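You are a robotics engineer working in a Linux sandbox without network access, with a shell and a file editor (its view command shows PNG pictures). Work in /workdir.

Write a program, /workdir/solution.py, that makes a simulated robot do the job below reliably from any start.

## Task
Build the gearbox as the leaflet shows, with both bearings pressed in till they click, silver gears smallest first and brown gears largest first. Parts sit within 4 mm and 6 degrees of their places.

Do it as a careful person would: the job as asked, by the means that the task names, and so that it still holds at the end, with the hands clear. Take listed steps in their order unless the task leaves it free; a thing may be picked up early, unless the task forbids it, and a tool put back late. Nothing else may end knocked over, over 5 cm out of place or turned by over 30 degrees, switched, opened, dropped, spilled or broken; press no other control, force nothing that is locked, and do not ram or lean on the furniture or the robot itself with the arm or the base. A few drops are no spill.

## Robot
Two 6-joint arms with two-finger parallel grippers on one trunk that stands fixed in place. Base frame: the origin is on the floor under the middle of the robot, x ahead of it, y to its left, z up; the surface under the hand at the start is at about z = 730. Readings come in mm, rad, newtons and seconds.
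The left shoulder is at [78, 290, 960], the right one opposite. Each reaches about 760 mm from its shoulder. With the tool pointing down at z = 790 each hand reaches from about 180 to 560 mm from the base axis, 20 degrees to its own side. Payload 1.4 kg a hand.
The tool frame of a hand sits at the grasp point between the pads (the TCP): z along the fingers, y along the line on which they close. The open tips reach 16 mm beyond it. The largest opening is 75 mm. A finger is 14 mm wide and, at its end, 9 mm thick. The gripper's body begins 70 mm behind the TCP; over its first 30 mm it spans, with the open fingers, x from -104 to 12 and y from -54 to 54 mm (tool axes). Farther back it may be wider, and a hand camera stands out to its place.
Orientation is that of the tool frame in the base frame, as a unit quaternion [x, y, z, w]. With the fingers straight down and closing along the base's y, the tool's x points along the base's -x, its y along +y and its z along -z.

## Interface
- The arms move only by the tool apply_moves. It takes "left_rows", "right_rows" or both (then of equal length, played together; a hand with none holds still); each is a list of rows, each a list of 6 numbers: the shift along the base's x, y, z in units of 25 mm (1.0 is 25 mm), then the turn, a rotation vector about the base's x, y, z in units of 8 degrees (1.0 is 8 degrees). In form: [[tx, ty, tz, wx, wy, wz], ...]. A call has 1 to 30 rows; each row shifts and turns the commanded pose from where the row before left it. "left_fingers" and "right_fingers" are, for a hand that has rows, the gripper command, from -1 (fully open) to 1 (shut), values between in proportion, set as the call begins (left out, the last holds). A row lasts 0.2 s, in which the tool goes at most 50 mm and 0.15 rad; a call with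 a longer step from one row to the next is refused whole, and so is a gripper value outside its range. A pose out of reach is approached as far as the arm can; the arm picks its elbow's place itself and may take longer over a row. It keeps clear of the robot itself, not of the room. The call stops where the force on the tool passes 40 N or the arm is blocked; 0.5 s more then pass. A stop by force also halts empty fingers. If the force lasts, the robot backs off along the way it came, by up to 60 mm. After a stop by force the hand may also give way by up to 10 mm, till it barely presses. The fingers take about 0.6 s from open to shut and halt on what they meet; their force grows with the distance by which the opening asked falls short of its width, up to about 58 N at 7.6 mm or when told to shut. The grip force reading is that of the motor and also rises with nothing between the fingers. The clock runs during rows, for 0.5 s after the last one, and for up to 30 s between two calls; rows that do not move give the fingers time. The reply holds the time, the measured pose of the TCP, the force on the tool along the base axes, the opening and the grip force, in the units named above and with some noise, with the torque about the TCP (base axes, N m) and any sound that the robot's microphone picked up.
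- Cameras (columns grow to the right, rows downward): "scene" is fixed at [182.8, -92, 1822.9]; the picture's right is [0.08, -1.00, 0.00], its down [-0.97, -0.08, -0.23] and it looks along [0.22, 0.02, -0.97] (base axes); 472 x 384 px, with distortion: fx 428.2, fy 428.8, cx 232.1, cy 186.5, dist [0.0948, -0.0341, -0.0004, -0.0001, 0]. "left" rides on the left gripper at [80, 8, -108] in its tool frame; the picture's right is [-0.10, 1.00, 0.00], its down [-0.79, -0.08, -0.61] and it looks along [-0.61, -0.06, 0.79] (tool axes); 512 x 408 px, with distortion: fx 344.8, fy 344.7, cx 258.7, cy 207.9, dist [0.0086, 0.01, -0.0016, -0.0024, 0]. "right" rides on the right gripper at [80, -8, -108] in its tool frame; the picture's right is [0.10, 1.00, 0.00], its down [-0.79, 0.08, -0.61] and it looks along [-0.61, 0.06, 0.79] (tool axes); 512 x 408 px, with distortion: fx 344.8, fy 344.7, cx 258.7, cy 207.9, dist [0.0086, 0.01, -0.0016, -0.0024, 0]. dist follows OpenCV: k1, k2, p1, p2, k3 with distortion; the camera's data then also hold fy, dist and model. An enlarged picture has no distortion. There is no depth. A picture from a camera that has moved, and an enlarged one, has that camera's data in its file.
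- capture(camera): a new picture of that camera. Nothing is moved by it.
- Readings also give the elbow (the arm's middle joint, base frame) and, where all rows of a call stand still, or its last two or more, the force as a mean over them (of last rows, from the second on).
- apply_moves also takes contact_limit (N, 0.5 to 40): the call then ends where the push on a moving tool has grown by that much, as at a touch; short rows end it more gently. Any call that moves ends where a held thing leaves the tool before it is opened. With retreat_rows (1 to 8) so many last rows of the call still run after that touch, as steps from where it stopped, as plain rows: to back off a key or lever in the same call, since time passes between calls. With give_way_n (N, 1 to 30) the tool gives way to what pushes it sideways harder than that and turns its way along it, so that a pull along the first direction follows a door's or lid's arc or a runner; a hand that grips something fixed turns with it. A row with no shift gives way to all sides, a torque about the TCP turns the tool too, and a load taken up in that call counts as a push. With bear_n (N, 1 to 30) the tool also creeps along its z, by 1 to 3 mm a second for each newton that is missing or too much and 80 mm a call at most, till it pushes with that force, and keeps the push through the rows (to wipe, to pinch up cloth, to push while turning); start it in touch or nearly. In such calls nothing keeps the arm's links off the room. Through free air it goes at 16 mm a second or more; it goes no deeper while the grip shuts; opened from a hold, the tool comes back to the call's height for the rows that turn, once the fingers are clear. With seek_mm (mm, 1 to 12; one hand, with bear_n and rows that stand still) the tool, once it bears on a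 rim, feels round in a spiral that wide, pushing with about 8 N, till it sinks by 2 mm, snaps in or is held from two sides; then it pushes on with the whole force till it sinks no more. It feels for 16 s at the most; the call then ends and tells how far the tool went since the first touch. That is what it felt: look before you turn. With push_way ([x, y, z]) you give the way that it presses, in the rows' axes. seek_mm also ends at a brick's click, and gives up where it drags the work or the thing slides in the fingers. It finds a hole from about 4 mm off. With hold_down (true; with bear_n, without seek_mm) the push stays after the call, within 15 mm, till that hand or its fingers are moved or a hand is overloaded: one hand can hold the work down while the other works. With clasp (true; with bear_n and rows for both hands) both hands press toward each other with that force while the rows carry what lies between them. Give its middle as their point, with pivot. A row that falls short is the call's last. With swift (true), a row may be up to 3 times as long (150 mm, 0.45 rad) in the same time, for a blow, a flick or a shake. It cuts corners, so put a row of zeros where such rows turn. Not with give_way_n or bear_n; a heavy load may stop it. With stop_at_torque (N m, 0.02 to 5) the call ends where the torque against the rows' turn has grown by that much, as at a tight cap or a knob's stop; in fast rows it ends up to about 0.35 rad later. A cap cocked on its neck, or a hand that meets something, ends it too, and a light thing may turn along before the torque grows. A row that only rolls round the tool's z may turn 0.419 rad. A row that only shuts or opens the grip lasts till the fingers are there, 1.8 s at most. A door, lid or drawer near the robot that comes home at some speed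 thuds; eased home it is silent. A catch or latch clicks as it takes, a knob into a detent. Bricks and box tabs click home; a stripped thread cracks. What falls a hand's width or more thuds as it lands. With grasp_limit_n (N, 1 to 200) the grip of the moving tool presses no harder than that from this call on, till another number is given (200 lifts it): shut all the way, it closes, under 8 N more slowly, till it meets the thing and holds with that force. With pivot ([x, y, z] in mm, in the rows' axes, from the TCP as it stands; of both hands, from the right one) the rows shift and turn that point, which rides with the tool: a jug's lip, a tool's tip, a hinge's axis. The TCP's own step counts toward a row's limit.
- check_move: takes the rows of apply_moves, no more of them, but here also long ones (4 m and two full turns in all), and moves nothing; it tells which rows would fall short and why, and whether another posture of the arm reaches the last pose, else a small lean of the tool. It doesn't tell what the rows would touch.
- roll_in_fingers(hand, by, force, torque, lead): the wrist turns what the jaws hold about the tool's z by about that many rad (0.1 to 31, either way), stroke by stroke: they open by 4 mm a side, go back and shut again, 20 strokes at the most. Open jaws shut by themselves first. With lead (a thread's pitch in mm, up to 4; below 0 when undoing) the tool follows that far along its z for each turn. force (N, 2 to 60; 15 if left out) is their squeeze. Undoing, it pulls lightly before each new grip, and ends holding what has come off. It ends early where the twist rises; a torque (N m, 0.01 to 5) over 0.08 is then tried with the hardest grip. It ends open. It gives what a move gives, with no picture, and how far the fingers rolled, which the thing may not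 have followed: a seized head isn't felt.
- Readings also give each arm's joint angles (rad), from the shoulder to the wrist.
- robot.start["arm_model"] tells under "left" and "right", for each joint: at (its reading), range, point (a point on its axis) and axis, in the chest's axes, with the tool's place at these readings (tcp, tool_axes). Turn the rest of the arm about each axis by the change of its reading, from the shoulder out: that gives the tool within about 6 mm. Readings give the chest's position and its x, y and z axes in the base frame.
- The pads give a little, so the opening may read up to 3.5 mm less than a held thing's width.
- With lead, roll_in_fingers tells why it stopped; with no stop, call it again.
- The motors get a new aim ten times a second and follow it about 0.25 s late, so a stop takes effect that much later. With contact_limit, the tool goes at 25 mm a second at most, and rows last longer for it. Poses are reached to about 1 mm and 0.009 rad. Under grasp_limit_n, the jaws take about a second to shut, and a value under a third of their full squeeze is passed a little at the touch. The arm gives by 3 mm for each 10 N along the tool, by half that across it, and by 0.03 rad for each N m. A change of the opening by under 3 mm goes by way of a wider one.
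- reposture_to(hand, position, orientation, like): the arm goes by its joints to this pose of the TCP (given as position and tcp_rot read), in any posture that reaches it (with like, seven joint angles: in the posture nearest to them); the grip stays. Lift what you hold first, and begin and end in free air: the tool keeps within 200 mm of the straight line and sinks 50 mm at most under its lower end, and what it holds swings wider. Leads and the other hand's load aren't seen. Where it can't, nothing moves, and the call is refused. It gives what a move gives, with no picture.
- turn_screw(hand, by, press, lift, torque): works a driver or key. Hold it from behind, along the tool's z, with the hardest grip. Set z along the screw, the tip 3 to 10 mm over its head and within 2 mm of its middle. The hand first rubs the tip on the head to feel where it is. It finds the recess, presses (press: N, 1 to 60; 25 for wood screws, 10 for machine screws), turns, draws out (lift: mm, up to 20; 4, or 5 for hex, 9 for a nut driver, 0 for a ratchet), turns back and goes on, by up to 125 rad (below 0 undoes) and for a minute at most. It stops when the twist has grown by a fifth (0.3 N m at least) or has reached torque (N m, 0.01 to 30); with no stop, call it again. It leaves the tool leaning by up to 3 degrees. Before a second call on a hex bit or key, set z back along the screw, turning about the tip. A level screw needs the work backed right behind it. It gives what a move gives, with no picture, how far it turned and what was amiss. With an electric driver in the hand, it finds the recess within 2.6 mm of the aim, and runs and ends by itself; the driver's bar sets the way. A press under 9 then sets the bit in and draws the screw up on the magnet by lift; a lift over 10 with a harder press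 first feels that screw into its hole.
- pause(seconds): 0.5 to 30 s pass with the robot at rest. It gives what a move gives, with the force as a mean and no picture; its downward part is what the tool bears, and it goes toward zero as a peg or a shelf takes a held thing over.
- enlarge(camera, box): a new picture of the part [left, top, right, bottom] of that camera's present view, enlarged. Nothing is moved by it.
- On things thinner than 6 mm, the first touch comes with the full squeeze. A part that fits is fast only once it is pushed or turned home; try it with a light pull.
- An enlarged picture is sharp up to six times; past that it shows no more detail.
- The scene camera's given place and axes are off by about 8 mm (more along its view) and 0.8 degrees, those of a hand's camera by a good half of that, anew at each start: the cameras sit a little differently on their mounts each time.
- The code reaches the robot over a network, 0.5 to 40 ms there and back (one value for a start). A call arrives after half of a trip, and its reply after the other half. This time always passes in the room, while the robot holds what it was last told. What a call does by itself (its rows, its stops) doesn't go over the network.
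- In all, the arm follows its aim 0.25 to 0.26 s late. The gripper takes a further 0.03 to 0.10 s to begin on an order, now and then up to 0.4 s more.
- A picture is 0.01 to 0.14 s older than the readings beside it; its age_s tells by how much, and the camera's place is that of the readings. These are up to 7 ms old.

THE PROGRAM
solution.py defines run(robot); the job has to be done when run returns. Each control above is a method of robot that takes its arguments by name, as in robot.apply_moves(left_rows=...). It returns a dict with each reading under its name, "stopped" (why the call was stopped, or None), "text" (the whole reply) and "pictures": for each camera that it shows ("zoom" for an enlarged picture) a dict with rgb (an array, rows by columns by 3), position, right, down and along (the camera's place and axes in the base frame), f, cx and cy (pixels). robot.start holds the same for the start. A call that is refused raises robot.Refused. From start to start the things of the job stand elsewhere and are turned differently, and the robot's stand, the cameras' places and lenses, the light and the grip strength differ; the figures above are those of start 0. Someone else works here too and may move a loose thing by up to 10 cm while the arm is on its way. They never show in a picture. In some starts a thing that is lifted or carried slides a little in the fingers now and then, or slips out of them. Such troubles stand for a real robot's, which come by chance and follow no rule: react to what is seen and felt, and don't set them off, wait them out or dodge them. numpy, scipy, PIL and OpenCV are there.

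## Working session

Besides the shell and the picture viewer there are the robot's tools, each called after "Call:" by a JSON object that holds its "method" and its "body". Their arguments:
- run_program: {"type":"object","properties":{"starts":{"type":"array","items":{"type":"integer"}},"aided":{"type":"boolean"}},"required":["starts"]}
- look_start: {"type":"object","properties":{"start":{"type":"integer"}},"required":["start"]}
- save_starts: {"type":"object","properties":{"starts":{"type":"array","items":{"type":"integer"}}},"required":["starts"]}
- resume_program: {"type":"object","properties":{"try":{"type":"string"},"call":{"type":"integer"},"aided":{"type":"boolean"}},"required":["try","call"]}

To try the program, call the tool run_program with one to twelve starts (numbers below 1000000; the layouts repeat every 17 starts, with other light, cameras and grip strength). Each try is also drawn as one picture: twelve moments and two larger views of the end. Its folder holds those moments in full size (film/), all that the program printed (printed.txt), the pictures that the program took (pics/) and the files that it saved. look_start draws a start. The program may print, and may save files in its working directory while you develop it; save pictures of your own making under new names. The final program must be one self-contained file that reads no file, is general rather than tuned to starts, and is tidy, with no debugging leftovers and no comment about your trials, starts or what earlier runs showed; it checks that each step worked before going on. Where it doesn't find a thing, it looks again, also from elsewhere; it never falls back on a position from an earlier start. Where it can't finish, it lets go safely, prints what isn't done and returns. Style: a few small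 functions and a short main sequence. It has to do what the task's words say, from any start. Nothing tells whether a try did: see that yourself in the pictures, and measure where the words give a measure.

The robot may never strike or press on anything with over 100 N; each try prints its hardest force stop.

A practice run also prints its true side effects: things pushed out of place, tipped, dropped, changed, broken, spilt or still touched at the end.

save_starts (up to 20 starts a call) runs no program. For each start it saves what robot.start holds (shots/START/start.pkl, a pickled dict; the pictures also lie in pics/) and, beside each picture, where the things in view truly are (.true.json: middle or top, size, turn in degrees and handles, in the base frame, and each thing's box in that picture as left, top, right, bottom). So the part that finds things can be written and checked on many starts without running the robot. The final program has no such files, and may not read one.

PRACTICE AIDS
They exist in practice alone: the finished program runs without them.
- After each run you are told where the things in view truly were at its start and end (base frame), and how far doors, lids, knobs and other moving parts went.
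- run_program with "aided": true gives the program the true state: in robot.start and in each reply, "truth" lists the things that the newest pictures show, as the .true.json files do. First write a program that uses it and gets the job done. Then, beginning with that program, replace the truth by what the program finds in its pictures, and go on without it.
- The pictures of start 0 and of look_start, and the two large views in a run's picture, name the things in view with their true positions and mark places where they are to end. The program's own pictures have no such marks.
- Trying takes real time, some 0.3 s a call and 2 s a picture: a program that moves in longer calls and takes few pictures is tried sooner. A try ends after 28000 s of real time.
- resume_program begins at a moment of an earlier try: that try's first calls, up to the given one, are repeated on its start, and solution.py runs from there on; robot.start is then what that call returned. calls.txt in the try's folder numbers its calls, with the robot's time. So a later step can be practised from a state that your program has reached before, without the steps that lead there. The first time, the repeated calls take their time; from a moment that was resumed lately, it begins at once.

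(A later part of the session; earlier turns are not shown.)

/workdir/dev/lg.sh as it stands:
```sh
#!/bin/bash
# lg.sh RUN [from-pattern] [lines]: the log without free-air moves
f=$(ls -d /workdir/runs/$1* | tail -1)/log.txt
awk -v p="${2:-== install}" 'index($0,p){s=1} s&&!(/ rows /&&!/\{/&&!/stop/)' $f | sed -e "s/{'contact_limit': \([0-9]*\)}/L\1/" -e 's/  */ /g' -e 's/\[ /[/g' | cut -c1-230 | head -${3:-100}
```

```bash
cd /workdir && for r in 017_start13 017_start0; do grep -E "==|PRINT|plan|MISFIT|hold|END|Error" runs/$r/log.txt | sed -e 's/  */ /g' | cut -c1-130 | grep -v "== install\|== pick"; echo; done
```

```text
 24.1 == survey
 95.8 plan small bearing cost 2.6 left slant 0 pitch 0 head -60 at [285.2 87.9 735.4]
 104.0 plan small bearing cost 2.8 left slant 0 pitch 0 head -60 at [287.8 87.2 734. ]
 125.2 hold small bearing [ 0.7 0.6 14.9] slant 0.5 side 0.2 w 26.8
 125.2 == place left small bearing calls 94
 135.9 hold small bearing [ 0.4 0.5 15.3] slant 0.5 side 0.2 w 26.8
 144.8 MISFIT small bearing [ 0.1 -0.7 0.3] 2.1598954627055457e-05
 144.8 == press left small bearing calls 112
 160.9 MISFIT small bearing [-0.1 -0.4 -0.6] 0.003931137224355751
 160.9 plan large bearing cost 3.2 left slant 15 pitch 15 head -102 at [347.4 208.9 743.1]
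 168.5 plan large bearing cost 6.1 left slant 20 pitch 20 head -94 at [343. 207. 736.]
 186.1 hold large bearing [ 4. 0.4 16. ] slant 20.3 side -0.1 w 39.0
 186.1 == place left large bearing calls 147
 198.0 hold large bearing [ 4. 0.5 16. ] slant 20.3 side -0.1 w 39.0
 206.2 MISFIT large bearing [ 0.3 -0.2 1.2] 0.0
 206.2 == press left large bearing calls 165
 219.6 MISFIT large bearing [ 0.2 -0.2 0.1] 0.0
 219.6 plan silver shaft cost 1.3 left slant 20 pitch 19 head -84 at [432.6 72.1 755.4]
 226.6 plan silver shaft cost 1.2 left slant 20 pitch 20 head -87 at [424.2 74.9 768.1]
 243.4 hold silver shaft [ 1.6 0.2 12.8] slant 20.5 side -0.8 w 15.6
 243.4 == place left silver shaft calls 197
 252.0 hold silver shaft [ 1.7 0.2 12.7] slant 20.4 side -0.7 w 15.6
 279.1 MISFIT silver shaft [-0.2 -1.9 -1.9] 0.8547440351266042
 279.1 plan brown shaft cost 9.9 left slant 50 pitch 50 head -30 at [681.2 77.9 764.3]
 287.8 plan brown shaft cost 8.6 left slant 50 pitch 50 head -29 at [674.7 72.4 768.5]
 302.3 hold brown shaft [-0.4 0.3 17.2] slant 49.5 side -0.8 w 19.6
 302.3 == place left brown shaft calls 234
 308.5 PRINT Trying again: lost sight of the housing.
 308.5 == set_down left calls 237
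 329.5 plan brown shaft cost 1.9 left slant 20 pitch 23 head 5 at [498.4 282.3 767.1]
 335.1 plan brown shaft cost 1.4 left slant 20 pitch 20 head 2 at [499.1 283.3 768.5]
 351.1 hold brown shaft [ 2. 0.3 15.6] slant 20.1 side -0.4 w 19.4
 351.1 == place left brown shaft calls 265
 362.7 hold brown shaft [ 2.2 0.3 15.2] slant 19.9 side -0.4 w 19.4
 388.0 hold brown shaft [ 2.3 0.3 15. ] slant 19.8 side -0.6 w 19.4
 410.4 hold brown shaft [ 2.3 0.3 15.1] slant 19.9 side -0.5 w 19.4
 433.6 PRINT Trying again: the brown shaft did not go in.
 436.9 == set_down left calls 307
 458.0 plan brown shaft cost 1.4 left slant 20 pitch 20 head 55 at [533.6 282.7 767.6]
 463.7 plan brown shaft cost 1.5 left slant 20 pitch 22 head 59 at [533.6 281.5 768.6]
 480.7 hold brown shaft [ 6.9 0.4 16.8] slant 20.7 side -0.6 w 18.9
 480.7 == place left brown shaft calls 333
 492.9 hold brown shaft [ 7.1 0.4 16.5] slant 20.3 side -0.6 w 19.3
 500.8 MISFIT brown shaft [ 0.3 -1.3 -1.7] 0.4838516442528084
 500.8 plan large brown gear cost 10.9 left slant 35 pitch 35 head -37 at [592.5 -5.8 737.5]
 508.5 plan large brown gear cost 11.8 left slant 35 pitch 35 head -38 at [592.6 -13.9 736.5]
 522.0 PRINT Trying again: the large brown gear is not where it should be.
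 524.9 == survey
 527.2 plan large brown gear cost 16.5 right slant 35 pitch 35 head 36 at [597.5 -11.6 737.7]
 542.9 plan large brown gear cost 12.4 right slant 35 pitch 35 head 37 at [598.3 -10.4 736.5]
 556.8 PRINT Trying again: the large brown gear is not where it should be.
 559.9 == survey
 572.0 plan large brown gear cost 17.7 left slant 35 pitch 35 head -12 at [598.1 -12. 736.8]
 578.1 plan large brown gear cost 16.7 left slant 40 pitch 40 head -62 at [597. -12.4 736.5]
 589.9 PRINT Trying again: the large brown gear is not where it should be.
 592.7 == survey
 595.9 plan large brown gear cost 19.8 left slant 35 pitch 35 head -17 at [598.8 -12.3 737. ]
 601.7 plan large brown gear cost 19.7 left slant 35 pitch 35 head -17 at [597.2 -13.7 736.5]
 617.4 PRINT Trying again: the large brown gear is not where it should be.
 623.7 == survey
 627.5 plan large brown gear cost 22.6 right slant 45 pitch 45 head 67 at [599.9 -12.9 735.6]
 650.0 plan large brown gear cost 16.1 right slant 40 pitch 41 head 61 at [598. -6.9 737.8]
 662.9 PRINT Trying again: the large brown gear is not where it should be.
 665.9 == survey
 677.2 plan large brown gear cost 130.5 right slant 30 pitch 30 head 10 at [598.1 -12. 733.2]
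 692.8 plan large brown gear cost 20.4 right slant 35 pitch 35 head 12 at [598.5 -15.6 736.5]
 707.0 PRINT Trying again: the large brown gear is not where it should be.
 709.9 == survey
 721.4 plan large brown gear cost 40.9 left slant 30 pitch 30 head -32 at [597.9 -12.6 733.6]
 727.5 plan large brown gear cost 26.6 left slant 45 pitch 45 head -72 at [596.1 -12.3 736.5]
 738.9 PRINT Trying again: the large brown gear is not where it should be.
 748.3 END real 553 cpu 110 calls 506 fitted 4 housing [421.3 -55.2 730. ]

 21.3 == survey
 84.9 plan small bearing cost 121.0 left slant 25 pitch 25 head -1 at [637.5 133.1 729.5]
 99.2 plan small bearing cost 9.4 left slant 35 pitch 35 head -2 at [636.2 127.5 734. ]
 114.4 PRINT Trying again: the small bearing is not where it should be.
 117.3 == survey
 119.9 plan small bearing cost 10.7 left slant 35 pitch 35 head -46 at [633.8 125.1 732.9]
 126.4 plan small bearing cost 9.6 left slant 35 pitch 35 head -47 at [634.3 125.2 734. ]
 140.3 PRINT Trying again: the small bearing is not where it should be.
 143.3 == survey
 146.0 plan small bearing cost 14.8 left slant 40 pitch 40 head 23 at [634.6 128.6 734.9]
 153.3 plan small bearing cost 15.7 left slant 35 pitch 35 head 21 at [636. 129.2 734. ]
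 167.1 PRINT Trying again: the small bearing is not where it should be.
 170.1 == survey
 173.4 plan small bearing cost 124.5 left slant -25 pitch 25 head 106 at [636.6 128.6 730.7]
 182.3 plan small bearing cost 18.0 left slant 30 pitch 30 head -23 at [635.6 131.6 734. ]
 204.2 hold small bearing [ 1.2 -0.3 20.4] slant 30.4 side 0.1 w 26.5
 204.2 == place left small bearing calls 152
 215.7 hold small bearing [ 2.1 -0.3 18.9] slant 30.4 side 0.1 w 26.5
 223.7 MISFIT small bearing [-0.2 0.4 1.4] 0.00022833457497049668
 223.7 == press left small bearing calls 170
 240.6 MISFIT small bearing [-0.5 -0.2 1.6] 0.0021667389146339247
 240.6 plan large bearing cost 5.7 left slant 0 pitch 1 head 78 at [541.3 130.6 739.3]
 248.2 plan large bearing cost 4.9 left slant 5 pitch 5 head 76 at [536.6 128.4 736. ]
 266.0 hold large bearing [ 3.4 -0. 13.8] slant 5.2 side 0.0 w 38.2
 266.0 == place left large bearing calls 203
 280.4 hold large bearing [ 2.3 -0.1 15.4] slant 5.2 side 0.0 w 38.2
 290.4 MISFIT large bearing [-0. -0.6 1.1] 1.3740186487444049e-05
 290.4 == press left large bearing calls 220
 307.8 MISFIT large bearing [ 0.1 -0.4 0.1] 5.7905745997743736e-06
 307.8 plan silver shaft cost 1.4 left slant 20 pitch 20 head -91 at [326.8 152.4 770.2]
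 314.5 plan silver shaft cost 1.2 left slant 20 pitch 20 head -87 at [322.6 144.1 774. ]
 332.3 hold silver shaft [ 3.1 -0.4 15.9] slant 20.6 side 0.8 w 15.2
 332.3 == place left silver shaft calls 258
 342.4 hold silver shaft [ 3.4 -0.3 15.4] slant 19.9 side 0.7 w 15.2
 356.2 MISFIT silver shaft [-1.1 -1.9 -2.7] 0.1706506087584608
 356.2 plan silver shaft cost 0.9 left slant 20 pitch 20 head -107 at [375.1 1.7 781. ]
 362.2 plan silver shaft cost 0.8 left slant 20 pitch 21 head -104 at [375.9 1.9 781.8]
 379.4 hold silver shaft [ 3.6 -0.3 14.6] slant 20.3 side 0.5 w 15.3
 379.4 == place left silver shaft calls 304
 387.9 hold silver shaft [ 3.6 -0.3 14.7] slant 20.5 side 0.6 w 15.3
 398.2 MISFIT silver shaft [-0.2 -1.3 -1.1] 0.8218728184746654
 398.2 plan brown shaft cost 1.2 left slant 20 pitch 19 head -113 at [270. 145.9 764.7]
 405.4 plan brown shaft cost 1.2 left slant 20 pitch 19 head -113 at [271.7 151.1 768.5]
 421.6 hold brown shaft [ 3.3 -0.3 17.7] slant 19.8 side 0.6 w 19.1
 421.6 == place left brown shaft calls 339
 431.5 hold brown shaft [ 3.1 -0.3 18. ] slant 19.8 side 0.5 w 19.1
 453.9 MISFIT brown shaft [-0.8 -2.5 -3. ] 0.10897319046981128
 453.9 plan brown shaft cost 1.7 left slant 20 pitch 20 head -113 at [376. -42.1 780.7]
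 460.0 plan brown shaft cost 1.7 left slant 20 pitch 20 head -114 at [375.9 -42.2 780.4]
 474.6 hold brown shaft [ 2.5 -0.2 12.9] slant 19.9 side 0.4 w 19.5
 474.6 == place left brown shaft calls 377
 481.9 hold brown shaft [ 2.4 -0.2 13. ] slant 19.8 side 0.3 w 19.5
 505.0 MISFIT brown shaft [-1.1 -2. -2.8] 0.17709031076521178
 505.0 plan brown shaft cost 2.8 left slant 20 pitch 20 head -66 at [375.7 -41.6 780.9]
 512.3 plan brown shaft cost 1.9 left slant 20 pitch 20 head -59 at [378. -42.8 779.7]
 528.3 hold brown shaft [ 3.9 -0.3 14.6] slant 20.1 side 0.7 w 19.3
 528.3 == place left brown shaft calls 415
 538.8 hold brown shaft [ 4. -0.3 14.6] slant 20.3 side 0.7 w 19.3
 562.7 hold brown shaft [ 4. -0.3 14.6] slant 20.4 side 0.6 w 19.3
 587.8 hold brown shaft [ 4. -0.3 14.5] slant 20.2 side 0.6 w 19.3
 602.7 MISFIT brown shaft [-0.9 -1.7 -2.7] 0.04826607886937418
 602.7 plan brown shaft cost 3.6 right slant 20 pitch 20 head 4 at [376. -41.3 781. ]
 627.0 plan brown shaft cost 3.0 right slant 20 pitch 20 head 82 at [378.5 -38.8 780.9]
 647.5 hold brown shaft [ 3.5 0.4 14.5] slant 19.7 side -0.1 w 19.5
 647.5 == place right brown shaft calls 484
 655.1 hold brown shaft [ 3.1 0.5 14.9] slant 19.9 side -0.2 w 19.5
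 676.9 MISFIT brown shaft [ 0.4 3.9 -4.9] 1.3604352703010225
 676.9 plan brown shaft cost 4.6 right slant 25 pitch 24 head 122 at [376.8 -35.7 778.8]
 684.8 plan brown shaft cost 3.5 right slant 20 pitch 20 head 121 at [375.1 -38.1 781. ]
 700.0 hold brown shaft [ 2.3 0.4 15.1] slant 20.1 side -0.2 w 19.5
 700.0 == place right brown shaft calls 522
 709.8 hold brown shaft [ 1.9 0.4 15.6] slant 20.2 side -0.3 w 19.5
 719.6 MISFIT brown shaft [ 0.4 1.7 -2.7] 0.20649541943916355
 719.6 plan brown shaft cost 5.2 left slant 20 pitch 20 head 23 at [376.8 -37.9 781. ]
 737.5 plan brown shaft cost 3.4 left slant 25 pitch 24 head 13 at [380.1 -39.5 779.1]
 752.5 hold brown shaft [ 5.2 -0.2 17.2] slant 26.0 side 0.0 w 19.3
 752.5 == place left brown shaft calls 559
 765.7 hold brown shaft [ 5. -0.2 17.3] slant 25.6 side 0.1 w 19.3
 777.5 MISFIT brown shaft [-0.3 -1.6 -1.6] 0.16554747137836126
 777.5 plan large brown gear cost 11.8 left slant 25 pitch 23 head -53 at [558.7 56.8 738.3]
 786.3 plan large brown gear cost 7.1 left slant 25 pitch 25 head -43 at [562.3 51.1 736.5]
 804.9 hold large brown gear [ 1.3 -0.3 17.3] slant 24.5 side -0.2 w 52.1
 804.9 == place left large brown gear calls 602
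 811.9 hold large brown gear [ 1.3 -0.3 17.3] slant 24.5 side -0.2 w 52.1
 826.3 PRINT Trying again: the large brown gear is not where it should be.
 826.3 == survey
1148.8 END real 809 cpu 149 calls 762 fitted 4 housing [376.5 -18. 730. ]
```

```bash
cd /workdir && dev/lg.sh 017_start13 " 252.0" 22; echo; dev/lg.sh 017_start13 " 302.3" 8; echo;  dev/lg.sh 017_start13 " 362.7" 24; echo; dev/lg.sh 017_start13 " 508.5" 12; echo; dev/lg.sh 017_start0 " 811.9" 22
```

```text
 252.0 l rows 16 [-11.5 -18.4 -68. 0.1 0.2 -0.1] L14 -> [423.2 -32.3 833.4] F [-0.4 -0.1 -1.3] w 15.6 s0.00 
 252.0 see#83 silver shaft 0.61 c1.0 [419.5 -34.9 817.5] d [-0. 0.1 0.1] tilt 0.3
 252.0 hold silver shaft [1.7 0.2 12.7] slant 20.4 side -0.7 w 15.6
 252.0 see#84 housing 0.71 c1.0 [420.2 -55.9 749.7] d [-1.2 -0.7 -0.3] tilt 0.4
 253.5 l rows 2 [0.3 0.9 -7.2 -0.1 0.1 1. ] L14 -> [422.4 -30.4 826.5] F [-1.4 1. -1. ] w 15.6 s0.00 
 253.5 see#85 housing 0.74 c1.0 [423.3 -54. 750.4] d [2. 1.3 0.4] tilt 0.1
 254.4 l rows 1 [1.4 0. -0. -0.3 -0.3 0.4] L14 -> [420.3 -31.5 825.2] F [-2.6 2.4 -0.4] w 15.6 s0.00 
 254.4 see#86 housing 0.79 c1.0 [421.8 -54.1 749.4] d [0.5 1.1 -0.6] tilt 0.1
 254.4 steer off 1.29
 256.4 l rows 7 [0. 0. -30. -0. -0. 0.] L15 -> [421.7 -34.3 813.1] F [-0.7 0.8 -2.7] w 15.5 s0.00 STOP the force on the tool changed by
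 256.4 see#87 housing 0.72 c1.0 [421.6 -56. 751.3] d [0.2 -0.8 1.3] tilt 0.1
 275.1 l rows 10 [0. 0. 0. 0. 0. 0.] {'bear_n': 15, 'push_way': [0, 0, -1], 'seek_mm': 4} -> [420.2 -34.5 795.9] F [2.2 -0.7 9.4] w 15.5 s0.00 the left tool went since the first touch: [0.3, -0.1, 0.0]
 275.1 see#88 housing 0.73 c1.0 [419.3 -57.4 749.4] d [-2.1 -2.2 -0.6] tilt 0.3
 276.7 l rows 3 [0. 0. 0. 0. 0. 0.] {'left_fingers': 0.33866666666666667} -> [422.2 -31.3 793.8] F [-1.1 1. 0.3] w 24.6 s0.00 
 279.1 see#89 housing 0.72 c1.0 [423.4 -52.5 752.3] d [2. 2.7 2.3] tilt 0.3
 279.1 see#90 silver shaft 0.61 c1.0 [420.2 -35.6 781.8] d [0.2 -0.1 -0.1] tilt 0.9
 279.1 MISFIT silver shaft [-0.2 -1.9 -1.9] 0.8547440351266042
 279.1 == install brown shaft calls 217
 279.1 == pick brown shaft calls 217
 279.1 plan brown shaft cost 9.9 left slant 50 pitch 50 head -30 at [681.2 77.9 764.3]
 287.8 l rows 3 [0. 0. 0. 0. 0. 0.] {'left_fingers': 0.07733333333333325} -> [653. 94.8 862.8] F [-5. 0.4 -0.4] w 34.3 s0.00 
 287.8 see#91 brown shaft 0.39 c1.0 [674.7 72.4 763.5] d [-6.5 -5.6 -0.8] tilt 0.5

 302.3 see#96 brown shaft 0.65 c1.0 [634.7 90.9 882.7] d [0.2 0.2 0.3] tilt 1.3
 302.3 hold brown shaft [-0.4 0.3 17.2] slant 49.5 side -0.8 w 19.6
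 302.3 == place left brown shaft calls 234
 308.5 see#97 housing 0.33 c1.0 [425.8 -58.4 762. ] d [4.4 -3.2 12. ] tilt 6.4
 308.5 PRINT Trying again: lost sight of the housing.
 308.5 == set_down left calls 237
 315.6 see#98 housing 0.01 c1.0 [416.8 -55.3 751.4] d [-4.5 -0.1 1.4] tilt 0.7
 321.9 l rows 23 [55.9 6.4 -84.7 0.3 -1.9 -1.5] L14 -> [468.3 280.4 806.9] F [-2.7 0.2 0.3] w 19.6 s0.00 

 362.7 l rows 16 [0.5 -24.9 -64.3 -1. -0.3 -0.5] L14 -> [420.2 -71.9 835.5] F [0.9 -0.1 -1.2] w 19.4 s0.13 
 362.7 see#107 brown shaft 0.64 c1.0 [421.5 -75.2 818.3] d [-0.1 0.4 0.3] tilt 0.5
 362.7 hold brown shaft [2.2 0.3 15.2] slant 19.9 side -0.4 w 19.4
 362.7 see#108 housing 0.74 c1.0 [422.3 -56.5 750.5] d [0.9 -1.3 0.5] tilt 0.2
 364.2 l rows 2 [1.7 -2.2 -6.8 -0.5 -0. 0.8] L14 -> [418.9 -72.9 827.1] F [1.1 -1.2 -0.3] w 19.4 s0.06 
 364.2 see#109 housing 0.74 c1.0 [419.7 -55.8 749.4] d [-1.7 -0.6 -0.6] tilt 0.0
 365.2 l rows 1 [1.3 -0.9 -0. -0.1 0.1 0.2] L14 -> [423.9 -74.8 828. ] F [-5.6 3.9 -0.5] w 19.4 s0.08 
 365.2 see#110 housing 0.77 c1.0 [423.2 -54.1 751.4] d [1.9 1.1 1.4] tilt 0.1
 366.2 l rows 1 [-1. 1.4 0. 0.3 0.4 0.1] L14 -> [423.1 -76. 827.1] F [-4.6 4. -1.2] w 19.4 s0.10 
 366.2 see#111 housing 0.74 c1.0 [421. -54.1 748.8] d [-0.3 1.1 -1.2] tilt 0.2
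 367.4 l rows 1 [-1.2 2.3 0. 0.4 0.3 -0.2] L14 -> [420.8 -75.8 827.8] F [-3.9 4.4 -1.7] w 19.4 s0.11 
 367.4 see#112 housing 0.74 c1.0 [420.9 -55.8 750.4] d [-0.5 -0.6 0.4] tilt 0.2
 367.4 steer off 1.22
 369.3 l rows 7 [0. 0. -30. -0. -0. 0.] L15 -> [419.3 -71.9 819.9] F [-4.4 4. -1.2] w 19.4 s0.05 STOP the force on the tool changed by
 369.3 see#113 housing 0.74 c1.0 [423.1 -54.4 749.8] d [1.7 0.8 -0.2] tilt 0.2
 386.8 l rows 10 [0. 0. 0. 0. 0. 0.] {'bear_n': 15, 'push_way': [0, 0, -1], 'seek_mm': 4} -> [416.3 -73.1 819.3] F [2.7 -1.9 7.7] w 19.4 s0.00 the left tool went since the first touch: [0.1, -0.3, 0.0]
 386.8 see#114 housing 0.73 c1.0 [418.8 -54.6 748.6] d [-2.5 0.6 -1.4] tilt 0.3
 388.0 see#115 brown shaft 0.59 c1.0 [414.8 -72.6 807.6] d [-0. 0.2 0.1] tilt 0.6
 388.0 hold brown shaft [2.3 0.3 15. ] slant 19.8 side -0.6 w 19.4
 388.0 see#116 housing 0.75 c1.0 [423. -56.4 752.7] d [1.7 -1.2 2.7] tilt 0.3
 389.6 l rows 3 [8.7 -6.4 1. -0.8 -0.7 -0.2] L14 -> [421.7 -75.2 828.9] F [-3.8 3.4 -1. ] w 19.4 s0.13 
 389.6 see#117 housing 0.71 c1.0 [421.4 -55.2 749.2] d [0. -0. -0.8] tilt 0.0
 389.6 steer off 1.09
 391.5 l rows 7 [0. 0. -30. 0. -0. -0.] L15 -> [419.7 -72.5 819.1] F [-4.7 3.3 -1.5] w 19.4 s0.08 STOP the force on the tool changed by

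 508.5 l rows 3 [0. 0. 0. 0. 0. 0.] {'left_fingers': -0.792} -> [558.4 19. 862.4] F [-4.7 2.2 0.1] w 67.2 s0.00 
 508.5 see#140 housing 0.11 c1.0 [437.7 -45.7 789.5] d [16.4 9.5 39.5] tilt 5.6
 508.5 see#141 large brown gear 0.75 c1.0 [592.5 -13.9 734.2] d [-0. -8. -3.3] tilt 0.3
 508.5 plan large brown gear cost 11.8 left slant 35 pitch 35 head -38 at [592.6 -13.9 736.5]
 512.9 see#143 large brown gear 0.76 c1.0 [593.6 -15.6 736.7] d [1. -1.7 0.2] tilt 0.3
 519.0 l rows 22 [32.7 -25.5 -88.4 0.2 -0.1 -0. ] L14 -> [589.8 -12.3 771.7] F [-5.3 3.3 0.3] w 67.2 s0.46 
 519.0 see#144 large brown gear 0.69 c1.0 [593. -15.5 739.1] d [-0.6 0.2 2.4] tilt 0.3
 520.2 l rows 1 [-1.1 1.7 -0.9 0.5 0.1 0.2] L14 -> [589.5 -11.9 771.4] F [-3.3 2.6 0. ] w 67.2 s0.47 
 520.2 see#145 large brown gear 0.69 c1.0 [593.3 -17.4 739.2] d [0.2 -1.9 0. ] tilt 0.3
 520.2 steer off 2.17
 522.0 l rows 5 [-1.1 1.9 -20.3 0. 0. -0. ] L14 -> [587. -8.9 750.7] F [-1. 0.1 3.7] w 67.2 s0.45 
 522.0 see#146 large brown gear 0.39 c0.3 [596.6 -14.9 738.1] d [3.2 2.5 -1.1] tilt 3.3

 811.9 l rows 3 [-4.1 -0.5 -9.1 -1.5 -0.7 -0.1] L14 -> [372.7 -30.9 855.7] F [3.5 -2.9 -2.3] w 52.1 s0.00 
 811.9 see#252 large brown gear 0.65 c1.0 [373. -36.3 841.8] d [0. 0. 0.] tilt 1.0
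 811.9 hold large brown gear [1.3 -0.3 17.3] slant 24.5 side -0.2 w 52.1
 811.9 see#253 housing 0.82 c1.0 [376.6 -19.4 751.7] d [0.1 -1.4 1.7] tilt 0.1
 813.4 l rows 2 [3.7 -3.5 -4.5 -0.9 -0.4 0.3] L14 -> [378.3 -33.2 851.7] F [1.6 -1.3 -1.5] w 52.1 s0.00 
 813.4 see#254 housing 0.84 c1.0 [376.4 -17.9 750.2] d [-0.2 0.1 0.2] tilt 0.1
 814.3 l rows 1 [1.6 -0.5 -1.3 0.3 0. 0.1] L14 -> [378.5 -33.5 851.9] F [-2.2 1.3 -1.3] w 52.1 s0.00 
 814.3 see#255 housing 0.78 c1.0 [378. -16. 747.6] d [1.5 2. -2.4] tilt 0.2
 815.4 l rows 1 [0.3 1.3 -1.8 0.5 0.3 0.1] L14 -> [379.5 -38.5 854.1] F [-3.1 2.3 -2. ] w 52.1 s0.00 
 815.4 see#256 housing 0.78 c1.0 [376.8 -18.9 751.3] d [0.2 -0.9 1.3] tilt 0.2
 817.2 l rows 1 [-1.6 2.8 -1.9 0.6 0.4 0.2] L14 -> [376.8 -34.9 849.9] F [2.2 -1.6 -1.8] w 52.1 s0.00 
 817.2 see#257 housing 0.82 c1.0 [375.4 -18.1 749.9] d [-1.1 -0.1 -0.1] tilt 0.1
 817.2 steer off 1.36
 821.8 l rows 15 [0. 0. -66. 0. -0. -0.] L15 -> [376.9 -35.2 787.6] F [-0.5 -0.3 0.1] w 52.1 s0.00 heard: pop
 821.8 see#258 housing 0.64 c1.0 [375.8 -18.9 748.8] d [-0.7 -0.9 -1.2] tilt 0.3
 823.3 l rows 3 [0. 0. 0. 0. 0. 0.] {'left_fingers': -0.6320000000000001} -> [377.9 -34. 788.9] F [-2.3 3. 1. ] w 60.9 s0.00 
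 826.3 see#259 housing 0.70 c1.0 [378.5 -15.5 751.2] d [2. 2.5 1.2] tilt 0.4
 826.3 see#260 large brown gear 0.38 c0.8 [376. -40.5 772. ] d [0.2 -0. -1.7] tilt 0.3
 826.3 PRINT Trying again: the large brown gear is not where it should be.
 826.3 == survey
1142.9 map large brown gear None 0.74; small silver gear [267 -97 731] 0.89; medium brown gear [607 322 731] 0.77; medium silver gear [510 -331 731] 0.91; small brown gear [339 -265 729] 0.91; large silver gear [556 -251 734] 0.75
1148.8 END real 809 cpu 149 calls 762 fitted 4 housing [376.5 -18. 730. ]
```

```bash
cd /workdir; ls; wc -l src/*; cat src/a_head.py src/b_models.py
```

```text
dev
pics
runs
shots
solution.py
src
start0
   77 src/a_head.py
  272 src/b_models.py
  196 src/c_vision.py
  197 src/d_arm.py
  125 src/e_bench.py
  122 src/f_plan.py
  226 src/g_skills.py
 1215 total
"""Builds the gearbox: bearings, shafts, gears and bridge, in the leaflet's order.

Everything is found by fitting edge models to pictures of the hand cameras. The housing
serves as the gauge that tells how a hand truly stands. Lengths are in mm, angles in
degrees, poses are 4 x 4 matrices in the base frame.
"""
import cv2
import numpy as np
from numpy.linalg import inv, norm
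from scipy.spatial.transform import Rotation

TABLE = 730.0
SAFE = TABLE + 112          # whatever travels stays above this
HOPELESS = 100.0            # in planning, a cost of a few points is a liking; this much is a bar
RANDOM = np.random.default_rng(0)


class Setback(Exception):
    """A step did not work; it is tried again from a fresh look."""


class Lost(Setback):
    def __init__(self, part):
        super().__init__(f"the {part.name} is not where it should be")


# ---------------------------------------------------------------- poses

def pose(position=(0, 0, 0), rotation=(0, 0, 0)):
    """Pose(s) from position(s) and rotation vector(s)."""
    position, rotation = np.broadcast_arrays(np.asarray(position, float), np.radians(rotation))
    result = np.tile(np.eye(4), position.shape[:-1] + (1, 1))
    matrices = Rotation.from_rotvec(rotation.reshape(-1, 3)).as_matrix()
    result[..., :3, :3] = matrices.reshape(result[..., :3, :3].shape)
    result[..., :3, 3] = position
    return result


def turn(axis, angle):
    return pose(rotation=np.multiply.outer(angle, np.eye(3)["xyz".index(axis)]))


DOWN = turn("y", 180)       # the tool with its fingers straight down


def rotation_of(poses):
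    matrices = poses[..., :3, :3]
    return Rotation.from_matrix(matrices.reshape(-1, 3, 3)).as_rotvec(degrees=True).reshape(matrices.shape[:-1])


def angle_between(poses, other):
    return norm(rotation_of(poses @ inv(other)), axis=-1)


def carry(poses, points):
    """The points, given in the frame of the pose(s), in the outer frame."""
    moved = np.atleast_2d(points) @ np.swapaxes(poses[..., :3, :3], -1, -2) + poses[..., None, :3, 3]
    return moved if np.ndim(points) > 1 else moved[..., 0, :]


def nudged(poses, about, shift, rotation):
    """The pose(s) turned about a point and shifted, in the outer frame."""
    return pose(about + shift, rotation) @ pose(-about) @ poses


def heading(vector):
    return np.degrees(np.arctan2(vector[..., 1], vector[..., 0]))


def tilt_of(placed):
    return np.degrees(np.arccos(np.clip(placed[..., 2, 2], -1, 1)))


def unit(vectors):
    return vectors / (norm(vectors, axis=-1, keepdims=True) + 1e-12)


# ---------------------------------------------------------------- shapes
# An edge is a row of a point and the edge's direction there. A thing's edges come in two
# groups, and a picture has to show both for the thing to count as seen.

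def circle(radius, z, count, x=0.0, y=0.0):
    angle = np.arange(count) * 2 * np.pi / count
    cos, sin = np.cos(angle), np.sin(angle)
    return np.c_[x + radius * cos, y + radius * sin, 0 * cos + z, -sin, cos, 0 * cos]


def line(start, end, count):
    start, span = np.array(start, float), np.subtract(end, start)
    return np.c_[start + np.outer((np.arange(count) + 0.5) / count, span), np.tile(unit(span), (count, 1))]


def carry_edges(poses, edges):
    points = carry(poses, edges[:, :3])
    return np.concatenate([points, carry(poses, edges[:, :3] + edges[:, 3:]) - points], -1).reshape(-1, 6)


class Thing:
    """Something that can be seen. Its frame has the origin under its middle and z up."""
    round = True            # it may stand at any turn about its z
    colour = None           # "brown", "silver" or "red", judged at self.patches
    good = 0.55             # the least score that counts as seen
    shown = 0.75            # the share of it that a picture should hold
    curved = 1.0            # how much straight edges count against a spot being its middle
    slants = range(-25, 56, 5)      # angles between its z and the fingers at which it may be held
    grip_height, leeway = 4.5, 2.5  # where the fingertips come to lie on it, and how exactly
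    doubt = 2.5             # the tilt that a picture can't be sure of
    proud = 0.0             # how far above its seat it rests when it is only set down
    steepest = 0.4          # the least cosine between its z and the line to the eye

    def __init__(self, name, radius, height, seat=(0, 0, 0)):
        self.name, self.radius, self.height, self.seat = name, radius, height, pose(seat)
        self.middle = np.array([0, 0, height / 2])
        self.size, self.width = radius, 2 * radius
        self.guides = np.zeros((1, 3))
        self.pose, self.score, self.fitted = None, 0.0, False

    @property
    def place(self):
        return carry(self.pose, self.middle)

    def lumps(self):
        return [carry(self.pose, lump) for lump in self.body()]

    def turned_like(self, placed, other):
        """The pose, turned about its own z to match the other pose as far as the shape allows."""
        angle = heading((inv(placed) @ other)[:3, 0])
        return placed @ turn("z", angle if self.round else 180 * round(angle / 180))

    def holds(self, height=None):
        """The slants, and for each turn and slant the tool's pose with the fingertips at that height."""
        slants = np.array(self.slants, float)
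        tips = np.c_[np.clip(slants / 5, -4, 3), 0 * slants, 0 * slants + 16]
        turns = turn("z", np.arange(0, 360, 10) if self.round else np.array([90, 270]))
        height = self.grip_height if height is None else height
        return slants, pose((0, 0, height)) @ turns[:, None] @ turn("y", -slants) @ DOWN @ pose(-tips)

    def rise(self, placed):
        """How far the fingertips must rise from their hold to be clear of it."""
        top = carry(placed, np.vstack(self.body()))[:, 2].max()
        return top - carry(placed, (0, 0, self.grip_height))[2] + 8

    def slant_cost(self, slants):
        return (slants / 16) ** 2

    def steadied(self, seen, like):
        """The seen pose with the other pose's z, if the two differ by less than a picture can tell."""
        axis = np.degrees(np.cross(seen[:3, 2], like[:3, 2]))
        close = seen[:3, 2] @ like[:3, 2] > np.cos(np.radians(self.doubt))
        return nudged(seen, carry(seen, (0, 0, self.height)), 0, axis) if close else seen

    def laid(self, placed):
        """How it would rest on the origin if it were set down from this pose."""
        return np.eye(4)

    def visible(self, group, cosine):
        """Which edges of a group show, for each cosine between its z and the line to the eye."""
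        return np.outer(cosine > self.steepest, np.ones(len(self.outline[group])))

    def facing(self, poses, eye):
        return poses

    def rests(self, grain):
        """Batches of random ways in which it may rest on spots whose edges run along these headings."""
        tilt = RANDOM.uniform(0, 35, len(grain)) * (RANDOM.random(len(grain)) < 0.5)
        lift = pose(np.outer(self.radius * np.sin(np.radians(tilt)), (0, 0, 1)))
        before, after = turn("z", RANDOM.uniform(0, 360, (2, len(grain))))
        return [lift @ before @ turn("x", tilt) @ after]

    def resting(self, poses):
        """How likely it is that it rests at these poses."""
        sine = norm(poses[:, :2, 2], axis=1)
        lowest = poses[:, 2, 3] + self.height * np.minimum(poses[:, 2, 2], 0) - self.radius * sine - TABLE
        return 1 / (1 + ((lowest - 3) / 28) ** 4 + (self.odd_tilt(poses) / 45) ** 4)

    def odd_tilt(self, poses):
        return tilt_of(poses)

    def body(self):
        """Convex lumps of points that enclose it."""
        return [np.vstack([circle(self.radius, z, 16)[:, :3] for z in (0, self.height)])]


class Bearing(Thing):
    colour, good, doubt = "red", 0.65, 6.5

    def __init__(self, name, radius, height, seat):
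        super().__init__(name, radius, height, seat)
        self.outline = [np.vstack([circle(share * radius, height, 40) for share in shares])
                        for shares in ((0.98, 0.577), (0.845, 0.436))]
        self.patches = circle(0.71 * radius, height, 24)[:, :3]
        self.grip_height, self.leeway = 0.48 * height, 0.17 * height
        self.proud = 30 - seat[2] - 2.5
        self.entry = 30 - seat[2] + 5


class Gear(Thing):
    def __init__(self, name, teeth, seat):
        pitch = 0.8 * teeth
        super().__init__(name, pitch - 0.6, 13.0, seat)
        self.colour = "brown" if "brown" in name else "silver"
        bore = 10.85 if self.colour == "brown" else 8.85
        root, tip, face = pitch - 2.0, pitch + 1.2, 11.5
        tooth = np.vstack([line((root, 1.72 * side, face), (tip, 0.63 * side, face), 4)[1:3] for side in (1, -1)]
                          + [circle(tip, face, 1), circle(root, face, 2 * teeth)[1:2]])
        self.outline = [carry_edges(turn("z", np.arange(teeth) * 360 / teeth), tooth),
                        np.vstack([circle(bore + 3.3, 13, 36), circle(bore + 1, 13, 36), circle(bore, 12, 40)])]
        self.patches = circle((bore + 1 + root) / 2, 12, 24)[:, :3]
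        self.entry = 97 - seat[2]


class Shaft(Thing):
    good, curved = 0.48, 0.0
    slants = np.r_[-120:-70:10, 5:66:5, 70:130:10]
    grip_height, leeway, entry, doubt = 42.0, 5.0, 24.0, 0.0

    def __init__(self, name, journal, spline, seat):
        super().__init__(name, spline, 78.0, seat)
        self.colour = "brown" if "brown" in name else "shiny"
        collar = spline + 3.1
        self.profile = np.array([(0, journal - 1), (0.6, journal), (19.3, journal), (19.31, collar), (22.4, collar),
                                 (22.41, spline), (61, spline), (63.2, spline - 2), (63.21, 5.6), (74.5, 5.6), (78, 3)])
        self.size = 22.0
        self.patches = line((0, 0, 25), (0, 0, 70), 24)[:, :3]
        rings = [circle(radius, z, int(3 * radius)) for z, radius in np.delete(self.profile, (0, 6), 0)]
        flanks = [line((0, side * radius, low), (0, side * radius, high), count) for side in (1, -1)
                  for radius, low, high, count in ((journal, 1, 19, 10), (spline, 23, 61, 20), (5.6, 64, 74, 8))]
        self.outline = [np.vstack(rings), np.vstack(flanks)]
        eyes = carry(turn("y", np.arange(0, 181, 5)), (0, 0, 250)) + self.middle
        self.sights = [np.array([self.unhidden(edges[:, :3], eye) for eye in eyes]) for edges in self.outline]

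    def unhidden(self, points, eye):
        ray = points[:, None] + unit(eye - points)[:, None] * np.r_[0.5, 1:12, 12:60:2][:, None]
        return ~(norm(ray[..., :2], axis=-1) < np.interp(ray[..., 2], *self.profile.T, 0, 0) - 0.4).any(1)

    def visible(self, group, cosine):
        shown = self.sights[group][np.round(np.degrees(np.arccos(cosine)) / 5).astype(int)]
        return shown * (abs(cosine) < 0.97)[:, None]

    def facing(self, poses, eye):
        return poses @ turn("z", heading(carry(inv(poses), eye)))

    def rests(self, grain):
        lying = pose((0, 0, 11)) @ turn("z", grain) @ turn("y", RANDOM.normal(90, 6, len(grain))) @ pose(-self.middle)
        return [turn("z", grain), lying]

    def slant_cost(self, slants):
        return np.where(abs(slants - 33) < 35, np.minimum(((slants - 20) / 8) ** 2, abs(slants) / 12 + 1), HOPELESS)

    def laid(self, placed):
        return np.eye(4) if tilt_of(placed) < 45 else pose((-39, 0, self.radius + 2.5)) @ turn("y", 94)

    def odd_tilt(self, poses):
        return np.minimum(3 * tilt_of(poses), 1.6 * abs(tilt_of(poses) - 90))

    def body(self):
        return [np.vstack([circle(radius, z, 12)[:, :3] for z, radius in self.profile[index:index + 2]])
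                for index in (1, 3, 5)] + [np.vstack([circle(5.6, z, 12)[:, :3] for z in (63, 78)])]


class Bridge(Thing):
    round, colour, shown, curved = False, "silver", 0.6, 0.0
    grip_height, entry = 4.0, 19.0
    HOLES = ((-78, 4.6), (-21.6, 6.3), (21.6, 6.3), (78, 4.6))

    def __init__(self, name, seat):
        super().__init__(name, 9.0, 12.0, seat)
        self.size, self.guides = 55.0, np.array([(0, -60, 0), (0, 60, 0)])
        rings = [circle(radius, z, count, y=y) for y, bore in self.HOLES
                 for radius, z, count in ((13.95, 12, 32), (bore + 1.6, 12, 20), (bore, 10.1, 20))]
        sides = [line((x, start, 10.8), (x, end, 10.8), 10)
                 for x in (-8.6, 8.6) for start, end in ((-66, -34), (-9, 9), (34, 66))]
        edges = np.vstack(rings + sides)
        self.outline = [edges[edges[:, 1] < 0], edges[edges[:, 1] > 0]]
        self.patches = np.array([(0, y, 11) for y in (-60, -50, -40, -4, 4, 40, 50, 60)], float)

    def rests(self, grain):
        return [turn("z", grain + 90)]

    def body(self):
        bar = np.array([(x, y, z) for x in (-9, 9) for y in (-78, 78) for z in (1, 11)], float)
        return [bar] + [np.vstack([circle(14, z, 12, y=y)[:, :3] for z in (0, 12)]) for y, _ in self.HOLES]


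class Housing(Thing):
    round, good, shown = False, 0.5, 0.3
    BOSSES = [(side * x, y) for x, y in ((56.4, 0), (34.6, 84), (41.8, -84.1)) for side in (1, -1)]

    def __init__(self):
        super().__init__("housing", 75.0, 40.0)
        parts = []
        for side in (1, -1):
            parts += [line((74.3 * side, -112, 8.9), (74.3 * side, 112, 8.9), 30),
                      line((-72, 114.2 * side, 8.9), (72, 114.2 * side, 8.9), 20),
                      circle(7.3, 8.9, 14, 63, 103.2 * side), circle(7.3, 8.9, 14, -63, 103.2 * side),
                      circle(6.9, 77.8, 20, y=78 * side), circle(2.5, 86.4, 10, y=78 * side)]
        for x, y in self.BOSSES:
            parts += [circle(7.2, 30.2, 14, x, y), circle(3.3, 30.2, 10, x, y)]
        for wall in (self.wall(58.16, 98.2, 0.672), self.wall(52.27, 91.62, 0.617)):
            parts.append(wall[norm(wall[:, None, :2] - self.BOSSES, axis=2).min(1) > 10])
        self.outline = [np.vstack(parts + [circle(radius, 30, 40, y=y) for y, radius in ((21.6, 18), (-21.6, 24))])]

    @staticmethod
    def wall(width, length, power):
        angle = np.linspace(0, 2 * np.pi, 2001)
        y = length * np.sign(np.sin(angle)) * abs(np.sin(angle)) ** power
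        x = (width - 0.0665 * y) * np.sign(np.cos(angle)) * abs(np.cos(angle)) ** power
        way = np.r_[0, np.cumsum(np.hypot(np.diff(x), np.diff(y)))]
        even = np.linspace(0, way[-1], 481)
        points = np.c_[np.interp(even, way, x), np.interp(even, way, y), 0 * even + 30]
        return np.c_[points[1::3], unit(points[2::3] - points[:-1:3])]

    def rests(self, grain):
        return [pose(rotation=RANDOM.normal(0, (3, 3, 6), (len(grain), 3)))]

    def body(self):
        def prism(ring, top):
            return np.vstack([np.c_[ring[:, :2], 0 * ring[:, 0] + z] for z in (0, top)])
        plate = np.array([(75, 115), (-75, 115), (-75, -115), (75, -115)])
        return ([prism(plate, 9), prism(self.wall(58.2, 98.2, 0.672)[::4], 30)]
                + [prism(circle(7.2, 0, 10, x, y), 30) for x, y in self.BOSSES]
                + [prism(circle(7.3, 0, 10, x, y), 15) for x in (-63, 63) for y in (-103, 103)]
                + [prism(circle(7, 0, 10, y=y), 87) for y in (-78, 78)])


class Fingers(Thing):
    """The outline of both fingers as their camera sees it, in the tool frame."""
    round, good, steepest = False, 0.7, -1
    CORNERS = np.array([(-34.9, 0, -24.6), (-7.3, 0.2, 16), (5.3, 0.1, 16.1), (6.2, 2.7, 16.2),
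                        (6.3, 7.6, -11.9), (7.5, 18.8, -41)])

    def __init__(self, opening):
        super().__init__("fingers", 40.0, 0.0)
        corners = self.CORNERS + (0, opening / 2, 0)
        one = np.vstack([line(corners[i], corners[i + 1], count) for i, count in enumerate((20, 10, 6, 24, 20))])
        self.outline = [one, one * (1, -1, 1, 1, -1, 1)]


def leaflet_parts():
    """The parts in the order in which they go in, each with its place in the housing."""
    small, large = 21.6, -21.6
    return [Bearing("small bearing", 14, 8, (0, small, 26)), Bearing("large bearing", 20, 12, (0, large, 22)),
            Shaft("silver shaft", 5.7, 8.4, (0, small, 14.7)), Shaft("brown shaft", 8.2, 10.3, (0, large, 14.7)),
            Gear("large brown gear", 34, (0, large, 37)), Gear("small silver gear", 20, (0, small, 37)),
            Gear("medium brown gear", 30, (0, large, 50)), Gear("medium silver gear", 24, (0, small, 50)),
            Gear("small brown gear", 25, (0, large, 63)), Gear("large silver gear", 29, (0, small, 63)),
            Bridge("bridge", (0, 0, 77.8))]
```

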